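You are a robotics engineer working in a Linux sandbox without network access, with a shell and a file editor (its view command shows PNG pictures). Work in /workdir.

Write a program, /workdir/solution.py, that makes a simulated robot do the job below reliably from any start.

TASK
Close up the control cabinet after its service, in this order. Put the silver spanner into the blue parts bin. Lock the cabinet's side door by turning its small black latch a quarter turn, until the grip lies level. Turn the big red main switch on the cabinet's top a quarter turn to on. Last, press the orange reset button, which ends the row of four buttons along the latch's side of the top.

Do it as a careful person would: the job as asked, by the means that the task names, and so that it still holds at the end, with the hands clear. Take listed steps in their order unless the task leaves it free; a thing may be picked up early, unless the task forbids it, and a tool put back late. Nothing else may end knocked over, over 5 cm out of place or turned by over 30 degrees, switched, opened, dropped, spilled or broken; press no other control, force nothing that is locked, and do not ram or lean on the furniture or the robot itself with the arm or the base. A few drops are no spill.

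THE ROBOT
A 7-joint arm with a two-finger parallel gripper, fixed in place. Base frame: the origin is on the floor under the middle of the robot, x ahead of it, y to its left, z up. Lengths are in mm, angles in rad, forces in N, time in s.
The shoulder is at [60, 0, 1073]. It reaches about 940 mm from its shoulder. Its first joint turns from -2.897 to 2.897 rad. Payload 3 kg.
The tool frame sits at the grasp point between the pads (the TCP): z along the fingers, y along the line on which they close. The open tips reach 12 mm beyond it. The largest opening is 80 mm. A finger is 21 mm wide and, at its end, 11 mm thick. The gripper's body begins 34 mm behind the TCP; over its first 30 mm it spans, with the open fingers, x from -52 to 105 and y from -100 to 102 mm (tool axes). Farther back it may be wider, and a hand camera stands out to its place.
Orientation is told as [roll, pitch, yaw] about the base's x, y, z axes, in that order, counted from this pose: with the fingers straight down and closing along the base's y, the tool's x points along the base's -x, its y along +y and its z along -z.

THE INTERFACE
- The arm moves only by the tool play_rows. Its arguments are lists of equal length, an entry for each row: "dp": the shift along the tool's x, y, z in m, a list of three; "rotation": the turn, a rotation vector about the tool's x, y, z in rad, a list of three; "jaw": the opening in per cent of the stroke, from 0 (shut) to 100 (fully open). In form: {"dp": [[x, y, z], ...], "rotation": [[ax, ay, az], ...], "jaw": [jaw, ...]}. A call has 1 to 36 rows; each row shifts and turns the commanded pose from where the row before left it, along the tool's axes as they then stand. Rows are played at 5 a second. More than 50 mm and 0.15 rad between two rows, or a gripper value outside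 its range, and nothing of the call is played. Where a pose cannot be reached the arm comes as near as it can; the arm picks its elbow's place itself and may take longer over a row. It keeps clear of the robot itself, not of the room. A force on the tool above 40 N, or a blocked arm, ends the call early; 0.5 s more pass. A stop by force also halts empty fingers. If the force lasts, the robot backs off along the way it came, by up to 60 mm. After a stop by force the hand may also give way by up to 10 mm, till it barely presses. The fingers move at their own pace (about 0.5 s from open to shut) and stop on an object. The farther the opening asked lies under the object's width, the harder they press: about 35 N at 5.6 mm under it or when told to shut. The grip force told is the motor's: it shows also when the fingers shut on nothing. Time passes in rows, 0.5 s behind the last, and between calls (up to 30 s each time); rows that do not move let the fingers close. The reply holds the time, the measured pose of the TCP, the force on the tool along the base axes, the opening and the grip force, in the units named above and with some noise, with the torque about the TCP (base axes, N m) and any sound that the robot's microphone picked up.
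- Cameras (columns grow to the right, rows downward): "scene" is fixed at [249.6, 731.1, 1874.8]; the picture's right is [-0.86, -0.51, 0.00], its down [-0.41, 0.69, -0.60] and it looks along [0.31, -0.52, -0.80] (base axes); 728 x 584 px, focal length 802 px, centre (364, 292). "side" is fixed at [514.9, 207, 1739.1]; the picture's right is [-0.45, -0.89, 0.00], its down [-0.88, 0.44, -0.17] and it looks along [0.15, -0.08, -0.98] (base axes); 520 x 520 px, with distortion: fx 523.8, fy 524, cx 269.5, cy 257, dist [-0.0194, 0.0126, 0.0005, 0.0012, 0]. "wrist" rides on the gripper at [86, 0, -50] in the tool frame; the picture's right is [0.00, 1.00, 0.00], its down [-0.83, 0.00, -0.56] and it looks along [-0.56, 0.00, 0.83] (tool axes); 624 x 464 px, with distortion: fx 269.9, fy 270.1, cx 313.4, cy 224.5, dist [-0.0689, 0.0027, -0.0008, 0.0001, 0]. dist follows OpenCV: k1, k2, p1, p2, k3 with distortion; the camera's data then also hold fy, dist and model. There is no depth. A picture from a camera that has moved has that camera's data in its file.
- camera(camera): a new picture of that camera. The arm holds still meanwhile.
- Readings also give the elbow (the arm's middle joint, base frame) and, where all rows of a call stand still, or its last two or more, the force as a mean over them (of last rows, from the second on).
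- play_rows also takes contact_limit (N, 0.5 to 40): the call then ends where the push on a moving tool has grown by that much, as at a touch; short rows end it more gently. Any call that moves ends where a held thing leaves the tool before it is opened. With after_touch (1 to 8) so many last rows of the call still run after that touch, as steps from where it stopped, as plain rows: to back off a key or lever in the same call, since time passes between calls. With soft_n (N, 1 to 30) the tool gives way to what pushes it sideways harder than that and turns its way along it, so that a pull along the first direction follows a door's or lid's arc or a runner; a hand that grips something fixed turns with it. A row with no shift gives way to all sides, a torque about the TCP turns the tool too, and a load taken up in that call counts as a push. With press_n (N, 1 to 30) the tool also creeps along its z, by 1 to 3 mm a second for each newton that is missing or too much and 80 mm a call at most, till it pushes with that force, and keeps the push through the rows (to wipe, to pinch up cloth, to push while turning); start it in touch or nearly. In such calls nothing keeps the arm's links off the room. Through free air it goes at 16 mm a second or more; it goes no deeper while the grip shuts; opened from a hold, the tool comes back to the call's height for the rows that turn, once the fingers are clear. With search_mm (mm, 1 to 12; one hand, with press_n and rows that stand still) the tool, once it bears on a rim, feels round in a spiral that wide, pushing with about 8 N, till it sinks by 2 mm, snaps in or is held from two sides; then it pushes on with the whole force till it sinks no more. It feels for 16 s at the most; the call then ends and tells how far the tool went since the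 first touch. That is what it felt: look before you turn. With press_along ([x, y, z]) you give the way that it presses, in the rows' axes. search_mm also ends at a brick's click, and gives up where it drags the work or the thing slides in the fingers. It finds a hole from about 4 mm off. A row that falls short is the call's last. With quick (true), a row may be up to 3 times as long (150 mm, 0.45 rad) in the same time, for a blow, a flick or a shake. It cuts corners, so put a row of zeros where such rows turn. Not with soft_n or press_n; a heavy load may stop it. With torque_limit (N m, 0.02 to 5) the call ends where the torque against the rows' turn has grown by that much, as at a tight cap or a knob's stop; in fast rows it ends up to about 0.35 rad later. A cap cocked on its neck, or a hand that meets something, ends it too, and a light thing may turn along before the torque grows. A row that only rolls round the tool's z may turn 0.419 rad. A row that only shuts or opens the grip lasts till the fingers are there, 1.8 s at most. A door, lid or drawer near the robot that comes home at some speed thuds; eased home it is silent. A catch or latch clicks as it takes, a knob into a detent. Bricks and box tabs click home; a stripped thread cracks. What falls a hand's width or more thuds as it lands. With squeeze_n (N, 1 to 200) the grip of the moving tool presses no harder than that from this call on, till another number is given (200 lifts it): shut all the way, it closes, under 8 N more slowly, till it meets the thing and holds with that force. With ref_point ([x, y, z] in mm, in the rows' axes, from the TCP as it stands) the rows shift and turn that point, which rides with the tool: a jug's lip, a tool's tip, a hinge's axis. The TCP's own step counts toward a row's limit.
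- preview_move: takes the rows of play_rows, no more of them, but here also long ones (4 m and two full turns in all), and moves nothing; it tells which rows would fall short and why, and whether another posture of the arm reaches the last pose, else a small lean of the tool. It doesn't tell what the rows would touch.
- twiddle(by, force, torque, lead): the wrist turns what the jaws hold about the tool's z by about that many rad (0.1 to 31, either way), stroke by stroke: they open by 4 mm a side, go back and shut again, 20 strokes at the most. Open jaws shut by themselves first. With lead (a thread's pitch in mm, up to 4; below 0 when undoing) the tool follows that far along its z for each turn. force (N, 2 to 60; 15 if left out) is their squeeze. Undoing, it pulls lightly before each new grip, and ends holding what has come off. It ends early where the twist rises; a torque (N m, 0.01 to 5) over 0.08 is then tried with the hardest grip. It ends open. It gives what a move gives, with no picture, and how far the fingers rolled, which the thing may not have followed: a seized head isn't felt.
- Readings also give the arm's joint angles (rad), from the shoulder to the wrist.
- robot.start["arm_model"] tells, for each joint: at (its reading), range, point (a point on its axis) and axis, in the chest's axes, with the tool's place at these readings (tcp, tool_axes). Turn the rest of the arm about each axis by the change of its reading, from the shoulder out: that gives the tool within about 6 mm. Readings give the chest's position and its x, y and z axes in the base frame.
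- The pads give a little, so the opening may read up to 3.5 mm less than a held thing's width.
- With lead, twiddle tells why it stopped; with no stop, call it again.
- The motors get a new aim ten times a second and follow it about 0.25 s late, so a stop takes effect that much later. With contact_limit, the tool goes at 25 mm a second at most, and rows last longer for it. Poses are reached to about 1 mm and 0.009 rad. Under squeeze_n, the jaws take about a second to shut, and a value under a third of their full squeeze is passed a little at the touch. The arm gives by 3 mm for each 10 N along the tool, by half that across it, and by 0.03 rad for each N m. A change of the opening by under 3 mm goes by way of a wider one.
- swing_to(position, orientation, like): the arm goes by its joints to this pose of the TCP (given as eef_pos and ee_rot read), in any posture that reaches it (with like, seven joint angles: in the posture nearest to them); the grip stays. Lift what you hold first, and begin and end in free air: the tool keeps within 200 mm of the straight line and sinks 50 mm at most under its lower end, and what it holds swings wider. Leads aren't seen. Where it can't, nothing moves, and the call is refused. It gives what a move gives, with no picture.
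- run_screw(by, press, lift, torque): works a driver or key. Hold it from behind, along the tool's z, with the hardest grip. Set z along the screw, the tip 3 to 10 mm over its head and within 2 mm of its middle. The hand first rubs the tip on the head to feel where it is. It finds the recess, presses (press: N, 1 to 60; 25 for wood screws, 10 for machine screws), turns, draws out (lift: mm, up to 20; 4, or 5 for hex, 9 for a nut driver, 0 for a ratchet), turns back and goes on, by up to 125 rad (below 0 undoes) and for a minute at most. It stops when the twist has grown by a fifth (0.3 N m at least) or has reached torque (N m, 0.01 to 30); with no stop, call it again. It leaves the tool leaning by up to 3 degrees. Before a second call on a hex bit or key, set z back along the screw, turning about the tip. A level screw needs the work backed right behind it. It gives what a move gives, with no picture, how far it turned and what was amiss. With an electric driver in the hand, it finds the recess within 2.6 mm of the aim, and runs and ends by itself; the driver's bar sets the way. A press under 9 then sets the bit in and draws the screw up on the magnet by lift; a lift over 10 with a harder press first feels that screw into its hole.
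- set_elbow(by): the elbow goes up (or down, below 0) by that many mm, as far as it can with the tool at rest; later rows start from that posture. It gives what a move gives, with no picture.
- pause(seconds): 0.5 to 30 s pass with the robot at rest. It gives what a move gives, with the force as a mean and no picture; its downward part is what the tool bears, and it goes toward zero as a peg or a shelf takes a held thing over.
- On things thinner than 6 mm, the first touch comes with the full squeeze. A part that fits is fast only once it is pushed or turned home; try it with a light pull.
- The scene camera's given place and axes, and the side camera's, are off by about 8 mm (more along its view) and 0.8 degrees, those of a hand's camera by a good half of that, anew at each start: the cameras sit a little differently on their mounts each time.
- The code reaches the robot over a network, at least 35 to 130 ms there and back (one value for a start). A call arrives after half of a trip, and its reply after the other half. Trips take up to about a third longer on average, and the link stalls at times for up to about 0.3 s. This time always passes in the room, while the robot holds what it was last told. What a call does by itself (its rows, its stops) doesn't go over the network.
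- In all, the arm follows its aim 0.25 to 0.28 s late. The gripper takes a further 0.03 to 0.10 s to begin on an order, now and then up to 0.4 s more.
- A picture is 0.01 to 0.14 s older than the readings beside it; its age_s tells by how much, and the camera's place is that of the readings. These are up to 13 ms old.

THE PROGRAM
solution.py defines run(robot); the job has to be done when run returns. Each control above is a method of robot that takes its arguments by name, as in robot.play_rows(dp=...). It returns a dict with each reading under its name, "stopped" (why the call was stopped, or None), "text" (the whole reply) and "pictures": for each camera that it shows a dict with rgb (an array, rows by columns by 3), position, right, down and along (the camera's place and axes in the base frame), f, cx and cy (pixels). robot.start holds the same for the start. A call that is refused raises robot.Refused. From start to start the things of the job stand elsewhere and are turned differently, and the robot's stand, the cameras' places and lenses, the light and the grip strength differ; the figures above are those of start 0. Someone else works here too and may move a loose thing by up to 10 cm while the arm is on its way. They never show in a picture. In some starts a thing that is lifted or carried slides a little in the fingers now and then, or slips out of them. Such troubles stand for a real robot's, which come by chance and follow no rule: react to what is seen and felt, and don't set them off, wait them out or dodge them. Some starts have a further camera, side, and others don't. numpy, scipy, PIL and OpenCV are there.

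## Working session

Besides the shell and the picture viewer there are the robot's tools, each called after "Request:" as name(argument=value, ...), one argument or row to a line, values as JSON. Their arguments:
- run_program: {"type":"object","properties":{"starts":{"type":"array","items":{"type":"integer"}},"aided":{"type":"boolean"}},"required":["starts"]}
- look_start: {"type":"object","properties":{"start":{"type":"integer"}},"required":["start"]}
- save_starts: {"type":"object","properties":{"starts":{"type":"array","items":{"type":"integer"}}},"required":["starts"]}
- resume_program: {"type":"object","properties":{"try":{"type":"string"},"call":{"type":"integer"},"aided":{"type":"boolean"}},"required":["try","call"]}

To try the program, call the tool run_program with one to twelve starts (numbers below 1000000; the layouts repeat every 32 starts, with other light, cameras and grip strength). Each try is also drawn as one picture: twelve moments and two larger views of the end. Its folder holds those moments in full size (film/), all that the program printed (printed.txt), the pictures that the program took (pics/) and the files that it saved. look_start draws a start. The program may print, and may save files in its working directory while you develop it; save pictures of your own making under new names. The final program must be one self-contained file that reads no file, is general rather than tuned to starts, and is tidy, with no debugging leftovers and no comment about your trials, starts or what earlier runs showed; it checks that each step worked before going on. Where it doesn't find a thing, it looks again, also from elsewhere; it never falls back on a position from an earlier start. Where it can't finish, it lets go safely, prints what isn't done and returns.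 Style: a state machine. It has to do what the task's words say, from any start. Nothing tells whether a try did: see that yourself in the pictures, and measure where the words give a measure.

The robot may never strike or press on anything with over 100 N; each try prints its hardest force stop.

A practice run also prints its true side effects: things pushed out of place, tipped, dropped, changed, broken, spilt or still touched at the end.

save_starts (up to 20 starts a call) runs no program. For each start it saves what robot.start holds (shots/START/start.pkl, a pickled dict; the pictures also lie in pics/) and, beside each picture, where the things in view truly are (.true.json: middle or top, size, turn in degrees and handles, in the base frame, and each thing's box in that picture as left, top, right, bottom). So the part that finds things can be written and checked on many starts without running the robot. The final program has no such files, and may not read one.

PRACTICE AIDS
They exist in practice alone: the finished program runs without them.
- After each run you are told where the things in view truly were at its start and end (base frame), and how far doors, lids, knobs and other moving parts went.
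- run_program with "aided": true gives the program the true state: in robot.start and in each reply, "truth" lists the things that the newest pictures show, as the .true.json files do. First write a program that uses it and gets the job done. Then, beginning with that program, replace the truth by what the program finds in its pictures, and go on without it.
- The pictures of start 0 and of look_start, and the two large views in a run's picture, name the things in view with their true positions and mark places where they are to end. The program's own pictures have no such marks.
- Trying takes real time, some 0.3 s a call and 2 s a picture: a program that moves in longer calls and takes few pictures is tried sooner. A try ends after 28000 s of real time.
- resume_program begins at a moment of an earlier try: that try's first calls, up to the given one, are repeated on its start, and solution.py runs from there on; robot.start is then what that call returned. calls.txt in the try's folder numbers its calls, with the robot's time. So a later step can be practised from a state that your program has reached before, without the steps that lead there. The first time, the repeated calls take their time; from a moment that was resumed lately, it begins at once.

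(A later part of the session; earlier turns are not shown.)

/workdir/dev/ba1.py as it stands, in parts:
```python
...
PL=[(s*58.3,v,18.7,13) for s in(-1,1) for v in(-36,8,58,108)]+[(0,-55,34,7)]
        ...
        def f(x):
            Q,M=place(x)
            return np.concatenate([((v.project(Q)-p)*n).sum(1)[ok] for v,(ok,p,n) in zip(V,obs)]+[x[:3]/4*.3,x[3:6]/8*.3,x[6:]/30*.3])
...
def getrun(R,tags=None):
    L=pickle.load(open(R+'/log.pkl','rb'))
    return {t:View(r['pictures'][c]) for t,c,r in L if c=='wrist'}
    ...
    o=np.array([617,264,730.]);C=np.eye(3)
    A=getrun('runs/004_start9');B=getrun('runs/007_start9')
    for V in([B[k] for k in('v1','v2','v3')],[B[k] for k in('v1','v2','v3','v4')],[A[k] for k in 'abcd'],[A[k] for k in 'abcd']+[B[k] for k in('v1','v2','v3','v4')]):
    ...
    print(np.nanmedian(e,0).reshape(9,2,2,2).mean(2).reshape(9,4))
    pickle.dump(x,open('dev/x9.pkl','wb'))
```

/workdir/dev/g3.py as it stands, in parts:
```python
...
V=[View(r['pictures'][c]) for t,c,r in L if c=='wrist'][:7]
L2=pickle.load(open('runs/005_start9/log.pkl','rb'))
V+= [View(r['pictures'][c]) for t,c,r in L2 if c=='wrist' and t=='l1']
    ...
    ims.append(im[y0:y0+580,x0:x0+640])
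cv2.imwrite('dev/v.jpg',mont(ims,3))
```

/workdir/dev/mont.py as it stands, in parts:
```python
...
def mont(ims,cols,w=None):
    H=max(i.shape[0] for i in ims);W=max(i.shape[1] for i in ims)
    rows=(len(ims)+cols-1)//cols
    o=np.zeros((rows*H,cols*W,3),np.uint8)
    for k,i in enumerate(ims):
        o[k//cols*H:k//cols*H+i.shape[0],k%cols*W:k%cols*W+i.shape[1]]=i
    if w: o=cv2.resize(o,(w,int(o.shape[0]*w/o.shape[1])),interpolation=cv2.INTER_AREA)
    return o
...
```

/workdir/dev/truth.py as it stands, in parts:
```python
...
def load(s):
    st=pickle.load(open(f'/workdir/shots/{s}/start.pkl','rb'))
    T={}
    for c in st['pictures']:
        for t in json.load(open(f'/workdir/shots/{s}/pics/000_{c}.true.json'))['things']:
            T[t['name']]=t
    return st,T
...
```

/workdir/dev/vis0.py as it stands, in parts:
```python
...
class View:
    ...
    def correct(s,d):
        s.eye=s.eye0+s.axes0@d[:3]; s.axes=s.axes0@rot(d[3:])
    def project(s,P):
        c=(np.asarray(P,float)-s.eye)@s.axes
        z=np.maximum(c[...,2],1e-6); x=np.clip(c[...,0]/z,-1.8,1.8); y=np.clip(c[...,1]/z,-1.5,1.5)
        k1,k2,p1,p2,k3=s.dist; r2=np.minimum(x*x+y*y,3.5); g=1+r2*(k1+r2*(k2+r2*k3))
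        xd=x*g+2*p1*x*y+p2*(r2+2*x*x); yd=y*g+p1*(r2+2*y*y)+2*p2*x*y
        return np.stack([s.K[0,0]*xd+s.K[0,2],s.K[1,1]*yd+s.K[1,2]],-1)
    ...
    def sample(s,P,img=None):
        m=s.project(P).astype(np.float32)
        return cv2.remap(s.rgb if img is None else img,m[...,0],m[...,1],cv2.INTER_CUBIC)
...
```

View /workdir/dev/m_scene.jpg

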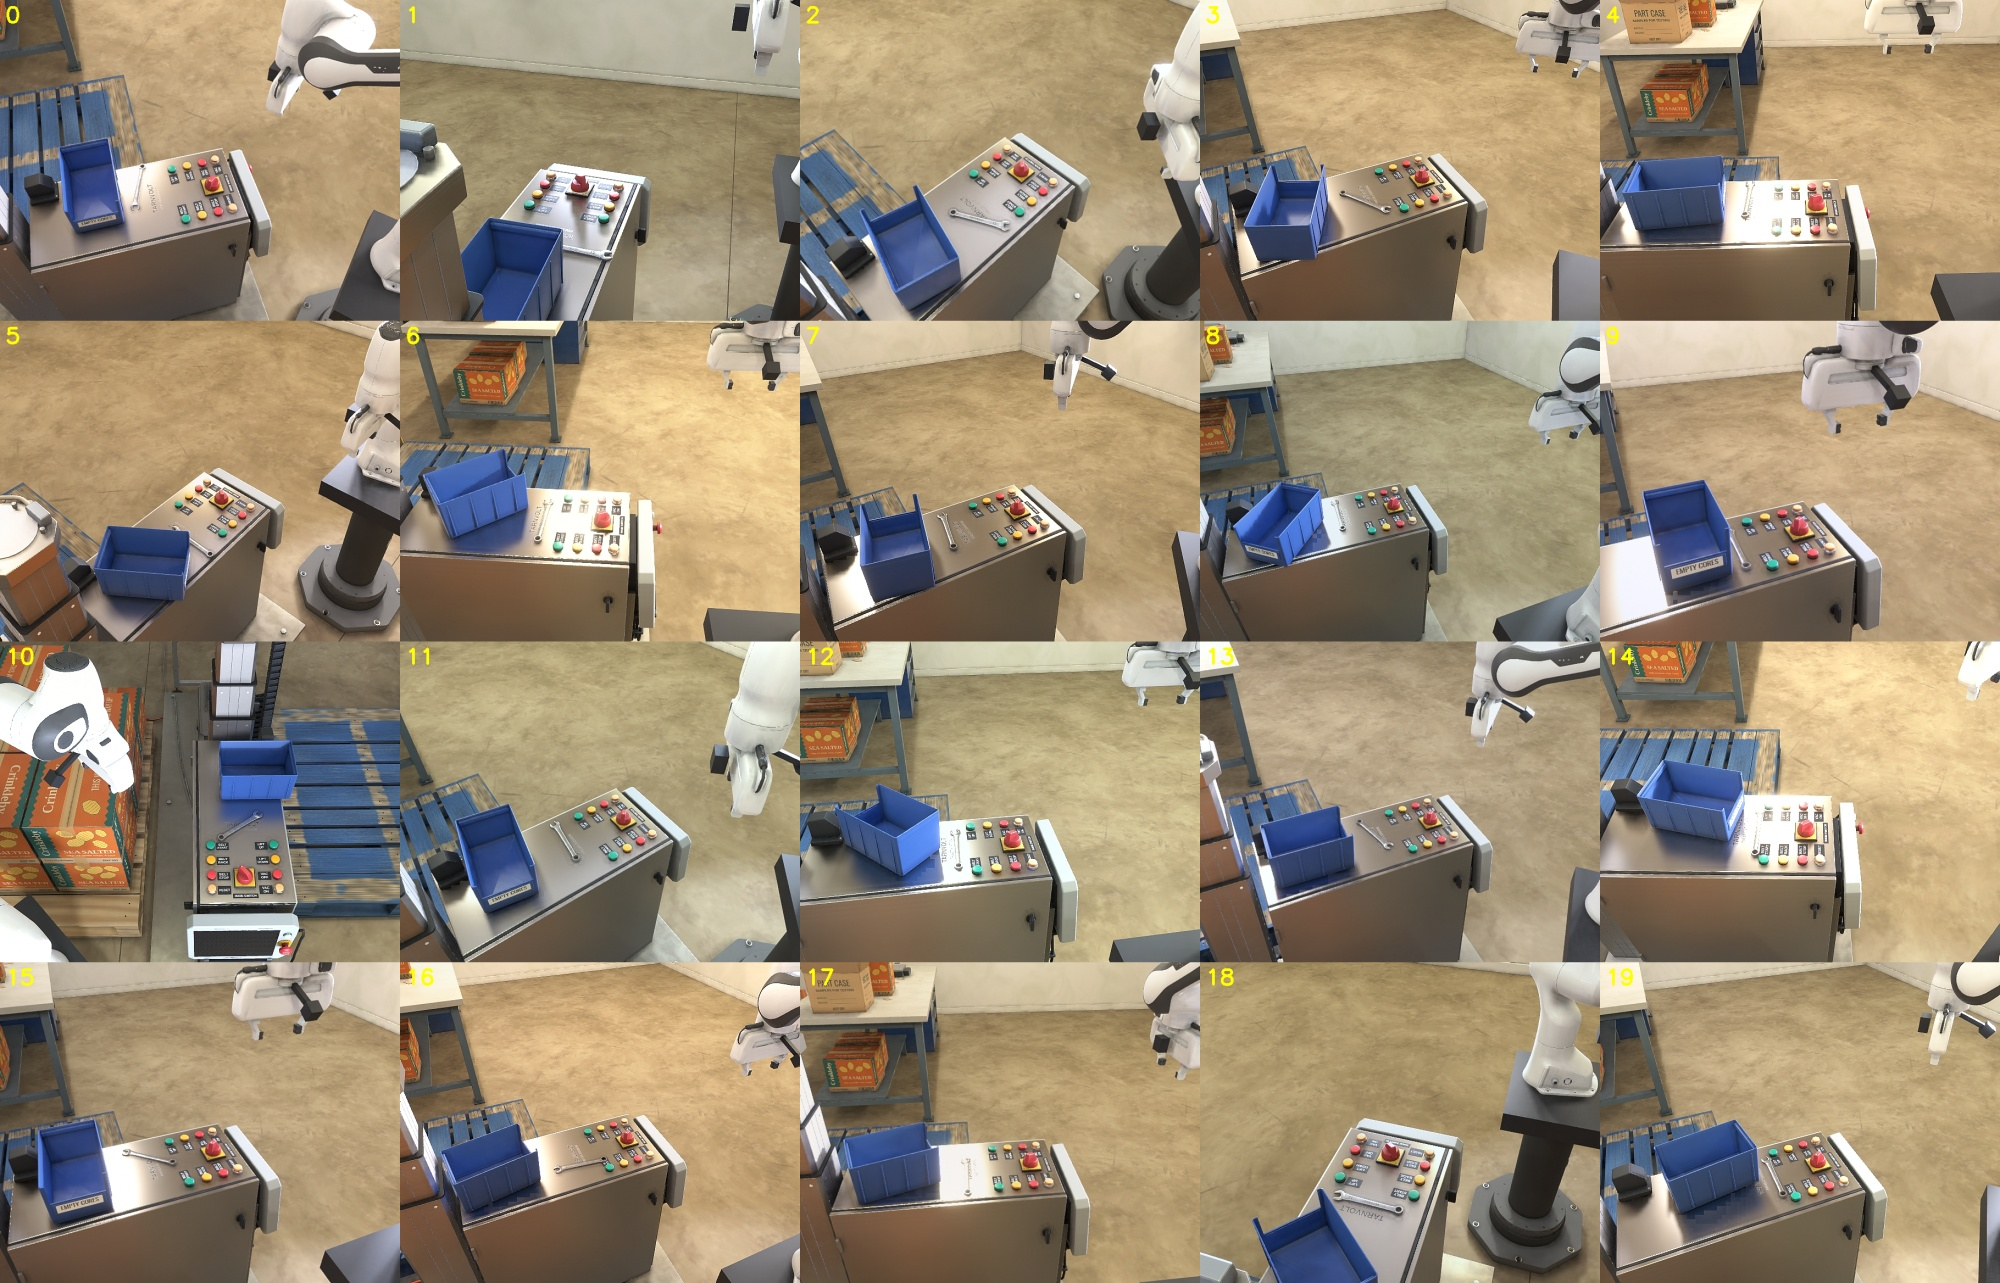

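```bash
cd /workdir; cat dev/e3.py; ls runs/007_start9 runs/007_start9/pics; cat runs/007_start9/printed.txt | cut -c1-260 | tail -30; python dev/truth.py | head -32
```

```text
def run(robot):
    A=Arm(robot); K=Kin(robot.start)
    T=truth(robot.start); o,C=cab(T)
    W=lambda p:o+C@np.array(p,float)
    D=lambda yaw,pitch=0:C@rz(np.radians(yaw))@rot([0,np.radians(pitch),0])@DOWN
    def sp(tag=''):
        t=truth(A.shot('side',tag)); s=t.get('spanner')
        if s is None: t=truth(A.shot('wrist',tag)); s=t.get('spanner')
        if s: print('   spanner',(np.array(s['centre'])-o)@C,s['yaw'],s['tilt'],s['foot_top_z'])
        return s
    s=T['spanner']; c=(np.array(s['centre'])-o)@C; yaw=s['yaw']
    # drag, closing axis along the spanner
    R=D(yaw-90)
    A.move(W([c[0],c[1],100]),R,jaw=70); A.shot(tag='d0')
    A.move(W([c[0],c[1],35]),R); A.move(W([c[0],c[1],5]),R,contact_limit=6); A.shot(tag='d1')
    p=A.pose()[0]
    r=A.move(p+C@[30,0,0],R,step=5,press_n=8); extra(r); sp()
    p=A.pose()[0]
    r=A.move(p,rz(-.3)@R,turn=.04,press_n=8); extra(r); s=sp()
    A.move(A.pose()[0]+[0,0,80]); s=sp()
    c=(np.array(s['centre'])-o)@C; yaw=s['yaw']
    R=D(yaw)
    A.move(W([c[0],c[1],100]),R,jaw=45)
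    A.move(W([c[0],c[1],30]),R); A.move(W([c[0],c[1],5]),R,contact_limit=4); A.shot(tag='g0')
    A.move(A.pose()[0]+[0,0,1.5],R)
    A.grip(0); A.shot(tag='g1')
    A.move(W([c[0],c[1],60]),R,step=15); A.shot(tag='g2'); sp()
    print(A.r.pause(seconds=2)['ft_force'])
    for h in (60,):
        pass
    A.move(W([c[0],c[1],180]),R,step=25)
    b=(np.array(T['parts bin']['centre'])-o)@C
    R=D(T['parts bin']['yaw']+90,-35)
    r=A.move(W([b[0]-20,b[1]-20,180]),R,step=25); extra(r)
    r=A.move(W([b[0]-20,b[1]-20,135]),R,step=25,contact_limit=4); extra(r); A.shot(tag='b0');A.shot('scene','b0'); sp()
    extra(A.grip(40)); extra(A.r.pause(seconds=1)); A.shot(tag='b1'); sp()
    A.move(W([b[0]-60,b[1]-100,220]),R,jaw=100);A.shot(tag='b2')
    A.save()
runs/007_start9:
calls.txt
film
film.png
log.pkl
pics
printed.txt
solution.py

runs/007_start9/pics:
000_scene.json
000_scene.png
000_side.json
000_side.png
000_wrist.json
000_wrist.png
003_wrist.json
003_wrist.png
007_wrist.json
007_wrist.png
010_wrist.json
010_wrist.png
014_wrist.json
014_wrist.png
019_wrist.json
019_wrist.png
020_scene.json
020_scene.png
022_wrist.json
022_wrist.png
024_wrist.json
024_wrist.png
028_wrist.json
028_wrist.png
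030_wrist.json
030_wrist.png
042_wrist.json
042_wrist.png
045_wrist.json
045_wrist.png
047_wrist.json
047_wrist.png
   TEXT ["out of reach, approached as far as the arm can: row 1 (row 1: the arm would meet the robot's body; short by 32.0 mm and 0.0 rad)"]
move [417. 238. 600.] err [-15.2  75.5  83.9] 0.0014 stop None F [0.2, 0.5, 0.0] T [0.0, 0.0, 0.0] open 35.7 q [1.15, 1.04, 0.02, 2.22, -1.98, 1.63, 0.1] t 24.8
   TEXT ["out of reach, approached as far as the arm can: row 1 (row 1: the arm would meet the robot's body; short by 36.0 mm and 0.0 rad)"]
move [449. 238. 600.] err [-39.7  62.7  68.9] 0.0045 stop None F [0.7, 0.1, 0.9] T [0.01, 0.01, -0.02] open 35.7 q [1.65, 1.18, -0.38, 2.18, -1.72, 1.24, 0.23] t 27.1
move [449. 238. 600.] err [-39.7  62.7  69. ] 0.0024 stop None F [0.2, -0.9, 1.2] T [0.02, 0.08, 0.01] open 35.7 q [1.65, 1.18, -0.38, 2.18, -1.72, 1.24, 0.23] t 27.9
grip 0 0.0 34.3 [0.0, 0.5, -0.9] None
move [409.3 300.7 669. ] err [ 0.2 -0.1  0. ] 0.218 stop None F [0.0, -0.4, -0.1] T [0.01, 0.0, 0.03] open 0.0 q [1.68, 1.19, -0.4, 2.18, -1.7, 1.22, 0.28] t 30.4
   TEXT ["out of reach, approached as far as the arm can: row 2 (row 2: the arm would meet the robot's body; short by 1.0 mm and 0.087 rad)"]
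move [409.3 300.7 669. ] err [ 0.2 -0.2  0. ] 0.4798 stop None F [0.2, -0.3, 0.1] T [0.03, 0.02, 0.0] open 0.0 q [1.68, 1.19, -0.4, 2.18, -1.7, 1.22, 0.28] t 31.2
   TEXT ["out of reach, approached as far as the arm can: row 1 (row 1: the arm would meet the robot's body; short by 1.0 mm and 0.122 rad)"]
move [409.3 300.7 669. ] err [ 0.2 -0.2  0. ] 0.7416 stop None F [0.1, -0.1, -0.1] T [0.03, 0.0, -0.02] open 0.0 q [1.68, 1.19, -0.4, 2.18, -1.7, 1.22, 0.28] t 32.0
   TEXT ["out of reach, approached as far as the arm can: row 1 (row 1: the arm would meet the robot's body; short by 1.0 mm and 0.105 rad)"]
move [409.3 300.7 669. ] err [ 0.8 -0.8  0.7] 0.0053 stop None F [0.4, -0.1, 0.5] T [-0.03, 0.0, 0.02] open 0.0 q [1.63, 1.18, -0.37, 2.18, -1.73, 1.26, 1.28] t 34.6
move [409.3 300.7 669. ] err [ 0.  -1.  -0.3] 0.1453 stop None F [0.5, -1.4, -1.3] T [0.0, 0.01, -0.01] open 0.0 q [1.62, 1.17, -0.37, 2.18, -1.73, 1.26, 1.39] t 35.6
   TEXT ["out of reach, approached as far as the arm can: row 2 (row 2: the arm would meet the robot's body; short by 1.0 mm and 0.07 rad)"]
move [409.3 300.7 669. ] err [0.6 0.1 0.3] 0.0577 stop None F [0.0, 0.3, -0.6] T [0.02, 0.02, -0.03] open 0.0 q [1.68, 1.19, -0.41, 2.18, -1.7, 1.21, 1.66] t 36.8
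   TEXT ["out of reach, approached as far as the arm can: row 3 (row 3: the arm would meet the robot's body; short by 0.0 mm and 0.052 rad)"]
move [409.3 300.7 669. ] err [0.6 0.1 0.3] 0.146 stop None F [-0.2, -0.6, 0.1] T [0.0, 0.01, 0.02] open 0.0 q [1.68, 1.19, -0.41, 2.18, -1.7, 1.21, 1.66] t 37.6
   TEXT ["out of reach, approached as far as the arm can: row 1 (row 1: the arm would meet the robot's body; short by 0.0 mm and 0.07 rad)"]
move [409.3 300.7 669. ] err [0.6 0.1 0.3] 0.2333 stop None F [0.6, -0.9, -0.1] T [-0.03, -0.02, -0.01] open 0.0 q [1.68, 1.19, -0.41, 2.18, -1.7, 1.21, 1.66] t 38.5
   TEXT ["out of reach, approached as far as the arm can: row 1 (row 1: the arm would meet the robot's body; short by 0.0 mm and 0.122 rad)"]
move [409.3 300.7 669. ] err [ 0.4 -0.1  0.5] 0.0052 stop None F [-0.5, -0.9, 0.2] T [0.0, -0.03, 0.03] open 0.0 q [1.75, 1.22, -0.46, 2.18, -1.66, 1.15, 1.98] t 40.2
{'name': 'cabinet latch', 'centre': [466.0, 238.0, 602.0], 'handles': [[449.0, 238.0, 600.0]], 'moves': 'turns', 'axis': [1.0, 0.0, 0.0], 'pivot': [467.0, 238.0, 600.0], 'now': 0.0, 'shut_open': [0.0, 90.0]}
grip 45 35.7 0.0 [0.0, 0.2, 0.5] None
move [412. 238. 600.] err [-2.3 62.7 69.4] 0.0 stop None F [0.5, 0.8, -0.5] T [-0.01, 0.03, 0.03] open 35.7 q [1.75, 1.22, -0.46, 2.18, -1.66, 1.15, 1.98] t 42.5
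{'name': 'cabinet latch', 'centre': [466.0, 238.0, 602.0], 'handles': [[449.0, 238.0, 600.0]], 'moves': 'turns', 'axis': [1.0, 0.0, 0.0], 'pivot': [467.0, 238.0, 600.0], 'now': 0.0, 'shut_open': [0.0, 90.0]}
move [402. 238. 600.] err [ 7.3 61.8 69.5] 1.7318 stop None F [-0.3, 1.2, -0.2] T [0.0, 0.06, 0.0] open 80.1 q [1.75, 1.22, -0.46, 2.18, -1.66, 1.15, 1.97] t 44.0
   TEXT ["out of reach, approached as far as the arm can: row 1 (row 1: the arm would meet the robot's body; short by 6.0 mm and 0.105 rad)"]
move [402. 314. 670.] err [  7.3 -14.3  -0.5] 1.7318 stop None F [0.3, -0.7, 0.8] T [0.0, -0.02, -0.02] open 80.1 q [1.75, 1.22, -0.46, 2.18, -1.66, 1.15, 1.97] t 44.9
move [402. 314. 910.] err [ 0.2  3.3 -0.3] 0.0138 stop None F [-0.8, 0.7, -0.3] T [0.01, 0.03, 0.0] open 80.1 q [2.13, 0.5, -0.93, 2.62, -1.84, 1.14, -0.09] t 48.7
0 yaw -45 robot [-417. -464.] sp [ 56. 221.] 162 bin [ 57. 356.] -90 gap 60 binreach 889 z 739.0 1072.9 True 0.0 0.0
1 yaw 0 robot [-667. -214.] sp [-61. 230.] -179 bin [ -6. 436.] -177 gap 85 binreach 885 z 739.0 1073.1 True 0.0 0.0
2 yaw -45 robot [-517. -364.] sp [-33. 203.] -150 bin [ -1. 391.] 77 gap 116 binreach 856 z 739.0 1073.1 True 0.0 0.0
3 yaw 45 robot [-667. -214.] sp [-17. 199.] -142 bin [-32. 402.] 66 gap 104 binreach 886 z 739.0 1073.1 True 0.0 0.0
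4 yaw 0 robot [-417. -464.] sp [ 48. 196.] 0 bin [  5. 371.] 6 gap 61 binreach 910 z 739.0 1073.0 True 0.0 0.0
5 yaw 0 robot [-367. -514.] sp [-44. 196.] 0 bin [-33. 371.] -54 gap 60 binreach 926 z 739.0 1072.9 True 0.0 0.0
6 yaw 0 robot [-417. -464.] sp [  3. 165.] 0 bin [ 40. 351.] 38 gap 69 binreach 907 z 739.0 1073.0 True 0.0 0.0
7 yaw -45 robot [-517. -364.] sp [ 30. 221.] -9 bin [-21. 374.] 79 gap 66 binreach 831 z 739.0 1073.0 True 0.0 -0.0
8 yaw 0 robot [-667. -314.] sp [ 26. 196.] 0 bin [-23. 371.] -126 gap 45 binreach 900 z 739.0 1073.0 True 0.0 0.0
9 yaw 0 robot [-617. -264.] sp [  3. 162.] 0 bin [ 30. 268.] -89 gap 31 binreach 792 z 739.0 1073.0 True 0.0 0.0
10 yaw -45 robot [-567. -314.] sp [ -1. 180.] 36 bin [ 57. 356.] -90 gap 101 binreach 856 z 739.0 1072.8 True 0.0 0.0
11 yaw -45 robot [-567. -314.] sp [ 35. 192.] -5 bin [ 43. 388.] -98 gap 120 binreach 870 z 739.0 1073.0 True 0.0 0.0
12 yaw 0 robot [-517. -364.] sp [  3. 153.] 0 bin [ 43. 327.] 136 gap 39 binreach 853 z 739.0 1072.9 True 0.0 0.0
13 yaw -45 robot [-567. -314.] sp [ 21. 192.] -163 bin [-15. 405.] -1 gap 95 binreach 847 z 739.0 1073.2 True 0.0 0.0
14 yaw -45 robot [-416. -514.] sp [  4. 132.] 0 bin [ 61. 304.] -12 gap 62 binreach 889 z 739.0 1072.8 True 0.0 0.0
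15 yaw 0 robot [-567. -314.] sp [ 48. 185.] 51 bin [  3. 386.] -90 gap 126 binreach 866 z 739.0 1072.9 True 0.0 0.0
16 yaw 0 robot [-667. -214.] sp [-45. 186.] 83 bin [ -7. 443.] 10 gap 129 binreach 890 z 739.0 1073.0 True 0.0 0.0
17 yaw -90 robot [-567. -314.] sp [-31. 196.] 0 bin [-17. 401.] 19 gap 72 binreach 855 z 739.0 1073.0 True 0.0 0.0
18 yaw 0 robot [-417. -464.] sp [  3. 159.] 0 bin [ 26. 368.] 50 gap 100 binreach 916 z 739.0 1073.0 True 0.0 0.0
19 yaw -45 robot [-467. -414.] sp [  3. 136.] 0 bin [ 57. 302.] -171 gap 38 binreach 828 z 739.0 1073.1 True 0.0 0.0
20 yaw -45 robot [-567. -314.] sp [  2. 139.] 0 bin [ 33. 337.] -180 gap 80 binreach 826 z 739.0 1073.0 True 0.0 0.0
21 yaw 0 robot [-667. -214.] sp [-10. 173.] 33 bin [-52. 438.] 12 gap 150 binreach 856 z 739.0 1073.0 True 0.0 0.0
22 yaw 0 robot [-667. -314.] sp [  3. 148.] 0 bin [-45. 388.] -26 gap 106 binreach 899 z 739.0 1073.1 True 0.0 0.0
23 yaw -45 robot [-467. -414.] sp [-34. 177.] 136 bin [-16. 406.] -178 gap 111 binreach 879 z 739.0 1073.0 True 0.0 0.0
24 yaw 0 robot [-417. -464.] sp [-66. 217.] 17 bin [ 13. 380.] -109 gap 105 binreach 922 z 739.0 1073.0 True 0.0 0.0
25 yaw -45 robot [-367. -465.] sp [ 34. 195.] 0 bin [ 33. 356.] -90 gap 86 binreach 856 z 739.0 1073.1 True 0.0 0.0
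26 yaw -45 robot [-417. -464.] sp [ 70. 211.] 149 bin [ 16. 369.] -95 gap 77 binreach 882 z 739.0 1073.1 True 0.0 0.0
27 yaw 45 robot [-717. -264.] sp [  3. 181.] 12 bin [-52. 381.] -179 gap 84 binreach 928 z 739.0 1073.1 True 0.0 0.0
28 yaw -45 robot [-767. -214.] sp [  3. 146.] 0 bin [-15. 336.] 172 gap 68 binreach 873 z 739.0 1073.0 True 0.0 0.0
29 yaw 0 robot [-667. -314.] sp [-21. 239.] -9 bin [-28. 416.] 15 gap 55 binreach 932 z 739.0 1073.0 True 0.0 0.0
30 yaw 0 robot [-617. -264.] sp [ 36. 196.] 0 bin [ 25. 347.] -113 gap 60 binreach 844 z 739.0 1073.0 True 0.0 0.0
31 yaw 0 robot [-767. -214.] sp [ 30. 177.] -176 bin [-21. 371.] -129 gap 62 binreach 902 z 739.0 1072.9 True 0.0 0.0
```

```bash
cd /workdir; cat dev/e4.py; cat > dev/t.py <<'E'
import sys,pickle; sys.path.insert(0,'/workdir/dev')
from ba1 import *; from mont import mont
B=getrun('runs/007_start9'); x=pickle.load(open('dev/x9.pkl','rb')); print(x, list(B))
o=np.array([617,264,730.])
ims=[]
for k in B:
    v=B[k]; v.correct(x[:6]*[1,1,1,1e-3,1e-3,1e-3]); print(k,v.eye-o,v.axes[:,2])
    if k[0]=='l':
        im=v.rgb[...,::-1].copy(); cv2.putText(im,k,(10,30),0,1,(0,255,255),2); ims.append(im)
cv2.imwrite('dev/v.jpg',mont(ims,3))
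E
python dev/t.py
```

```text
def run(robot):
    A=Arm(robot); K=Kin(robot.start)
    for tag,p,yaw,pitch in (('a',[330,330,1050],-135,10),('b',[380,60,1050],170,10),('c',[50,430,1050],-90,10),('d',[330,-300,1050],135,10),('e',[300,400,850],-130,-20)):
        R=rz(np.radians(yaw))@rot([0,np.radians(pitch),0])@DOWN
        if tag=='e': continue
        try:
            swing(A,K,p,R,[np.arctan2(p[1],p[0]-60),-.3,0,2.4,0,1,-3]); A.shot(tag=tag)
        except robot.Refused as e: print('refused',e)
    A.save()
[-0.15  5.34  6.93 -2.24  3.16  0.37 -0.43  1.13  0.36 -2.77  0.39] ['v1', 'v2', 'v3', 'v4', 'l1', 'l2', 'l3', 'l5', 'l6', 'l7', 'l8', 'l9']
v1 [ 13.71 -56.59 267.07] [-0.1   0.56 -0.83]
v2 [-150.63  113.98  270.21] [ 0.63 -0.11 -0.77]
v3 [-70.2   -0.25 270.61] [ 0.18  0.18 -0.97]
v4 [-54.7   22.3  227.49] [ 0.4   0.71 -0.58]
l1 [-262.88   49.56   31.29] [ 0.83 -0.   -0.56]
l2 [-262.88   49.56   31.29] [ 0.83 -0.   -0.56]
l3 [-262.88   49.56   31.29] [ 0.83 -0.   -0.56]
l5 [-255.27   36.96   16.49] [ 0.83 -0.   -0.56]
l6 [-255.27   36.96   16.49] [ 0.83 -0.   -0.56]
l7 [-254.87  -39.84  -74.39] [0.83 0.56 0.1 ]
l8 [-254.87  -39.84  -74.4 ] [0.83 0.56 0.1 ]
l9 [-255.36  -40.82  -73.42] [0.83 0.56 0.09]
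```

View /workdir/dev/v.jpg

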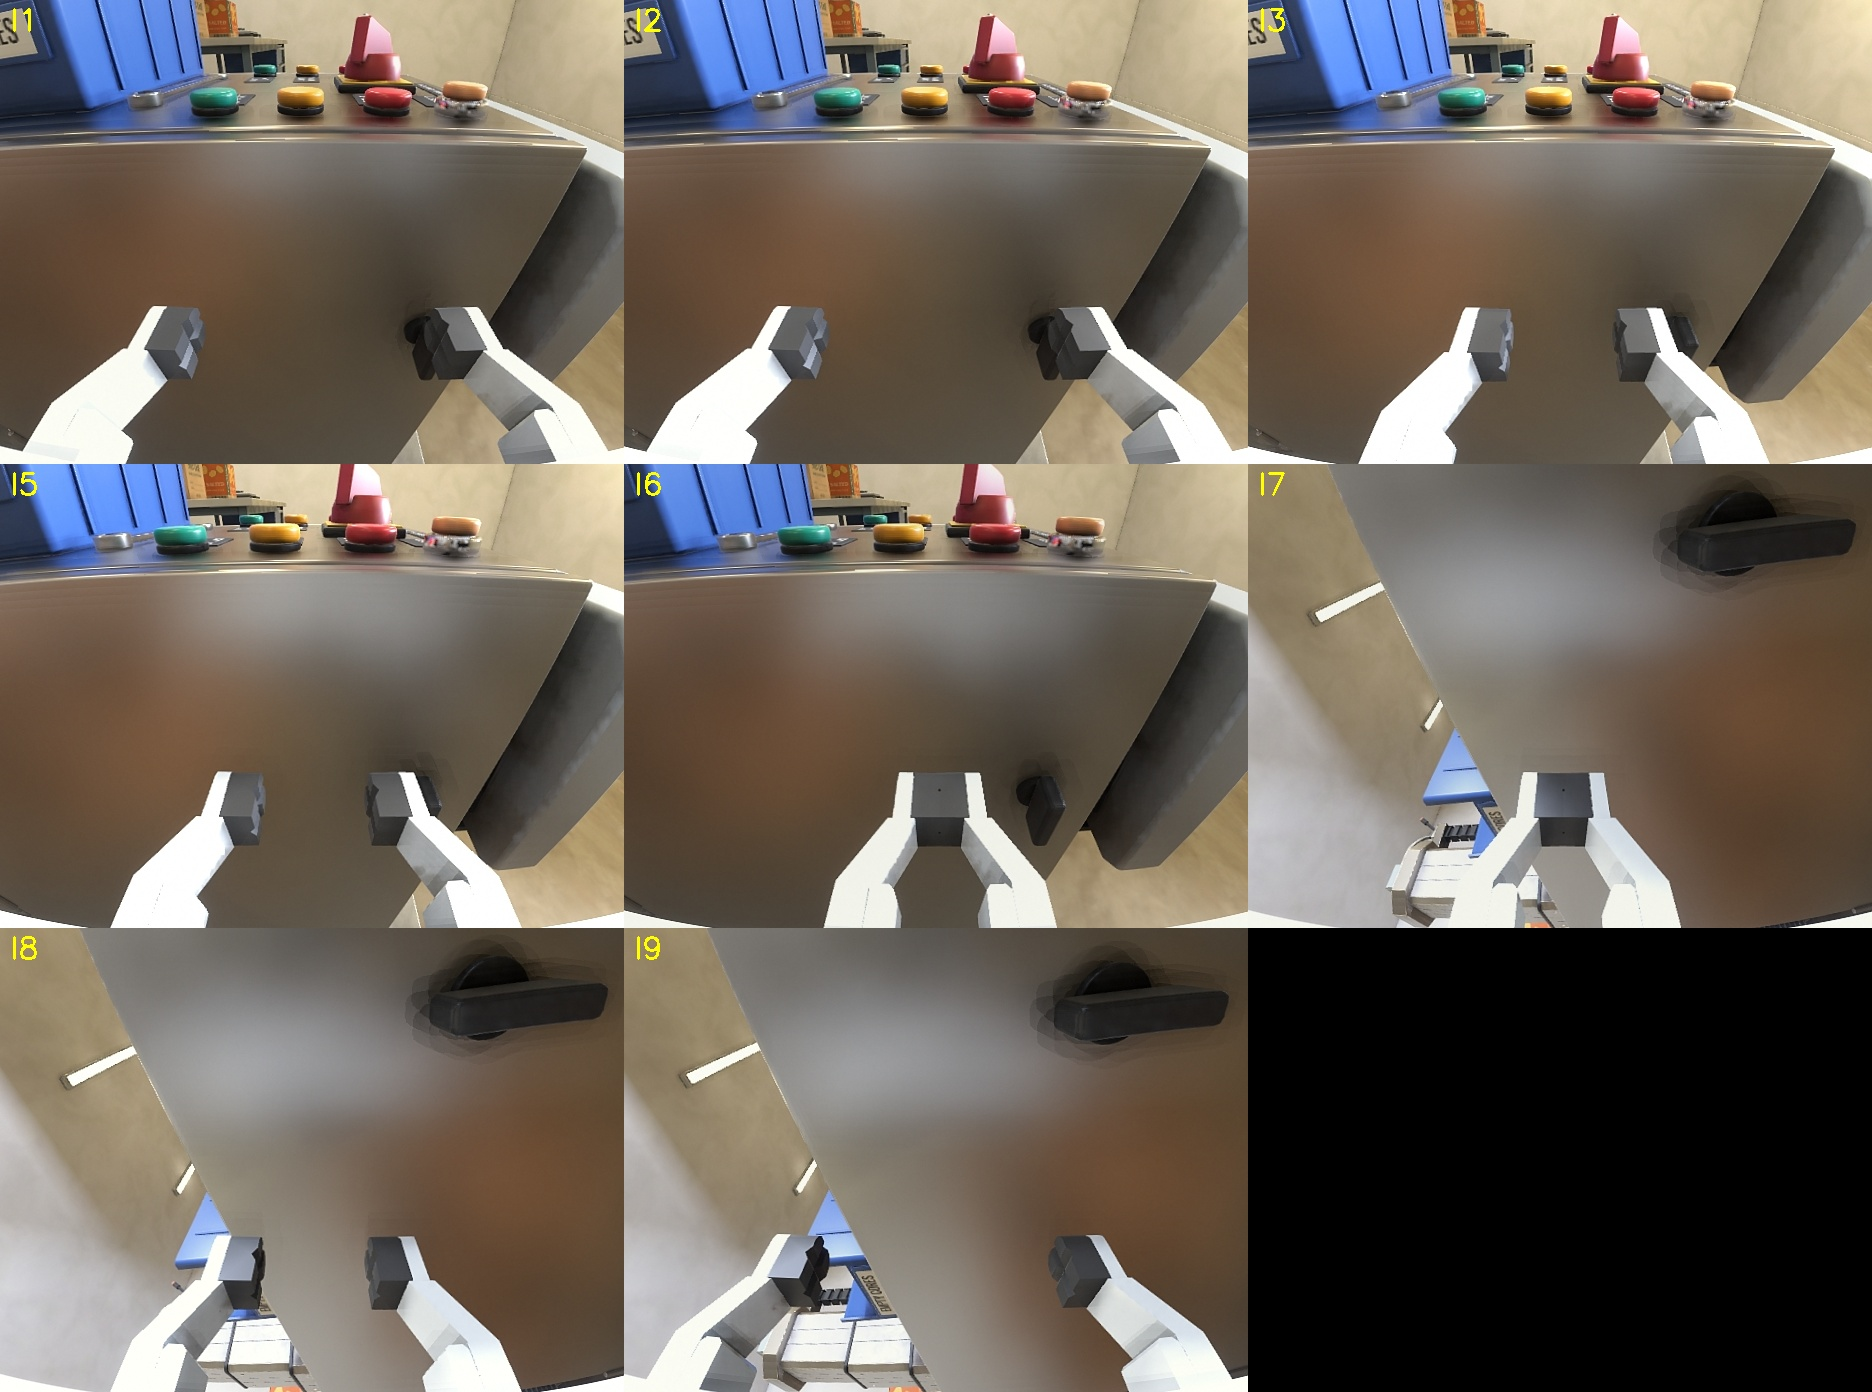

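```bash
cd /workdir; cat > dev/t.py <<'E'
import sys,pickle; sys.path.insert(0,'/workdir/dev')
from ba1 import *; from mont import mont
import itertools
B=getrun('runs/007_start9'); x=pickle.load(open('dev/x9.pkl','rb'))
o=np.array([617,264,730.])
def box(v,im,lo,hi,f,col):
    c=np.array(list(itertools.product(*zip(lo,hi))),float)
    for i in range(8):
        for j in range(i):
            if (c[i]!=c[j]).sum()==1:
                p=f(v.project(o+np.array([c[i],c[j]]))); cv2.line(im,tuple(p[0].astype(int)),tuple(p[1].astype(int)),col,1)
ims=[]
for k in ('l6','l8','l3'):
    v=B[k]; v.correct(x[:6]*[1,1,1,1e-3,1e-3,1e-3])
    c=v.project(o+[-168,-26,-140]); S=6 if k!='l8' else 3
    M=np.array([[S,0,350-S*c[0]],[0,S,350-S*c[1]]])
    im=cv2.warpAffine(v.rgb[...,::-1],M,(700,700),flags=cv2.INTER_CUBIC)
    im=(255*(im/255.)**.55).astype(np.uint8)
    box(v,im,(-179,-31,-162),(-157,-21,-118),lambda p:(p-c)*S+350,(0,255,0))
    ims.append(im)
cv2.imwrite('dev/v.jpg',mont(ims,3))
E
python dev/t.py
```

```text
(no output)
```

View /workdir/dev/v.jpg

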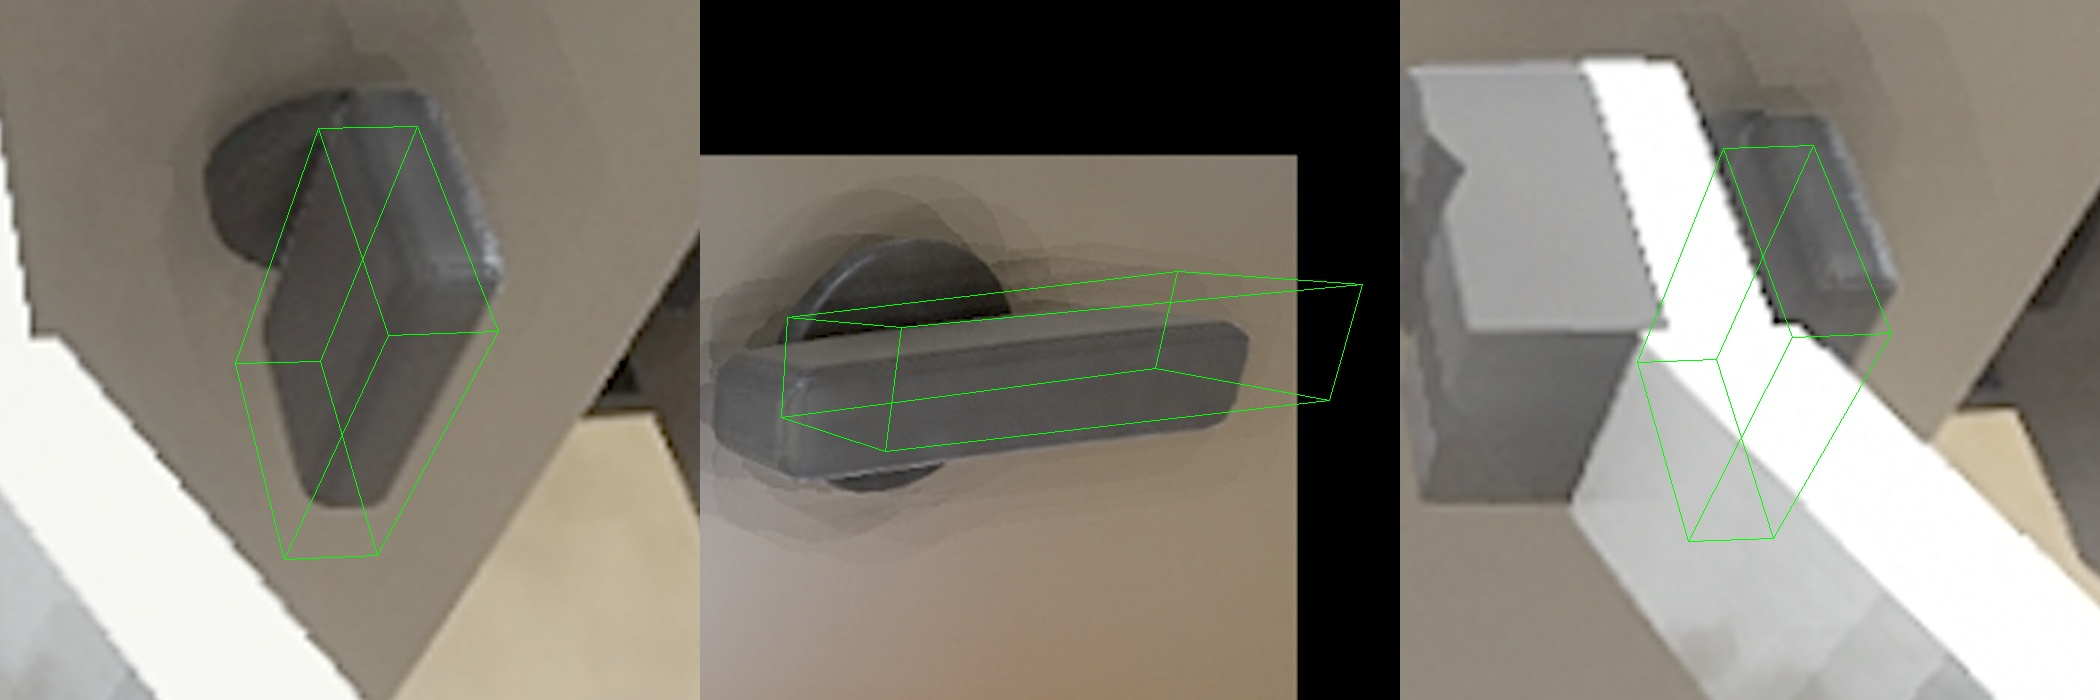

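```bash
cd /workdir; cat > dev/ba2.py <<'E'
import sys,pickle; sys.path.insert(0,'/workdir/dev')
from ba1 import *; from mont import mont
o=np.array([617,264,730.]);C=np.eye(3)
A=getrun('runs/004_start9');B=getrun('runs/007_start9');D=getrun('runs/005_start9');E=getrun('runs/008_start9')
allv={**{'4'+k:v for k,v in A.items()},**{'7'+k:v for k,v in B.items()},**{'5'+k:v for k,v in D.items()},**{'8'+k:v for k,v in E.items()}}
x=pickle.load(open('dev/x9.pkl','rb'))
g=np.stack(np.meshgrid(np.arange(-120,120,.5),np.arange(135,-75,-.5)),-1)
ims=[]
for k,v in allv.items():
    v.correct(x[:6]*[1,1,1,1e-3,1e-3,1e-3]); print(k,(v.eye-o).round(),v.axes[:,2])
    if v.eye[2]-730>90:
        P=np.concatenate([g,np.zeros(g.shape[:2]+(1,))+.5],-1)+o
        im=v.sample(P)[...,::-1].copy()
        for u,w,a,b in PL: cv2.rectangle(im,(int((u-a+120)*2),int((135-w-b)*2)),(int((u+a+120)*2),int((135-w+b)*2)),(0,255,0),1)
        cv2.putText(im,k,(10,30),0,1,(0,255,255),2); ims.append(im)
cv2.imwrite('dev/v.jpg',mont(ims[:16],4))
E
python dev/ba2.py
```

```text
4a [-136.   -0.  308.] [ 0.56  0.   -0.83]
4b [-96. -55. 204.] [ 0.4   0.4  -0.83]
4c [ -0. -77. 208.] [-0.    0.56 -0.83]
4d [-40.  22. 269.] [-0.    0.56 -0.83]
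4e [-156.  220.  268.] [ 0.56  0.01 -0.83]
4f [-287.  260.  177.] [ 0.81  0.01 -0.58]
4g [-346.  -25.   18.] [ 0.96 -0.01 -0.27]
4h [-346.  -26.   12.] [ 0.97 -0.01 -0.24]
4i [-344.  -26.    3.] [ 0.98 -0.01 -0.21]
7v1 [ 14. -57. 267.] [-0.1   0.56 -0.83]
7v2 [-151.  114.  270.] [ 0.63 -0.11 -0.77]
7v3 [-70.  -0. 271.] [ 0.18  0.18 -0.97]
7v4 [-55.  22. 227.] [ 0.4   0.71 -0.58]
7l1 [-263.   50.   31.] [ 0.83 -0.   -0.56]
7l2 [-263.   50.   31.] [ 0.83 -0.   -0.56]
7l3 [-263.   50.   31.] [ 0.83 -0.   -0.56]
7l5 [-255.   37.   16.] [ 0.83 -0.   -0.56]
7l6 [-255.   37.   16.] [ 0.83 -0.   -0.56]
7l7 [-255.  -40.  -74.] [0.83 0.56 0.1 ]
7l8 [-255.  -40.  -74.] [0.83 0.56 0.1 ]
7l9 [-255.  -41.  -73.] [0.83 0.56 0.09]
5l1 [-307.  -25.  128.] [ 0.83  0.   -0.56]
5l2 [-307.  -25.  129.] [ 0.83  0.   -0.56]
5l3 [-307.  -25.  129.] [ 0.83  0.   -0.56]
5l4 [-307.  -25.  129.] [ 0.83  0.   -0.56]
5l5 [-307.  -25.  129.] [ 0.83  0.   -0.56]
5l6 [-307.  -25.  129.] [ 0.83  0.   -0.56]
5l7 [-306. -103.   38.] [0.82 0.56 0.1 ]
5l8 [-306. -103.   38.] [0.82 0.56 0.1 ]
5s1 [-54.  57. 127.] [ 0.4  -0.39 -0.83]
5s2 [-55.  56.  87.] [ 0.4  -0.4  -0.82]
5s3 [56. 56. 88.] [-0.4  -0.4  -0.82]
5s4 [ 51.  54. 145.] [-0.4  -0.41 -0.82]
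5r1 [-172.  -36.  108.] [ 0.56  0.01 -0.83]
5r2 [-175.  -36.  142.] [ 0.56  0.01 -0.83]
8l1 [-220.  -25.  113.] [ 0.83 -0.   -0.56]
8l2 [-219.  -26.  113.] [ 0.83  0.   -0.56]
8l6 [-219.  -26.  113.] [ 0.83 -0.   -0.56]
8l7 [-220. -103.   23.] [0.83 0.56 0.09]
8l8 [-220. -102.   21.] [0.83 0.56 0.09]
8l9 [-220. -102.   21.] [0.83 0.56 0.09]
```

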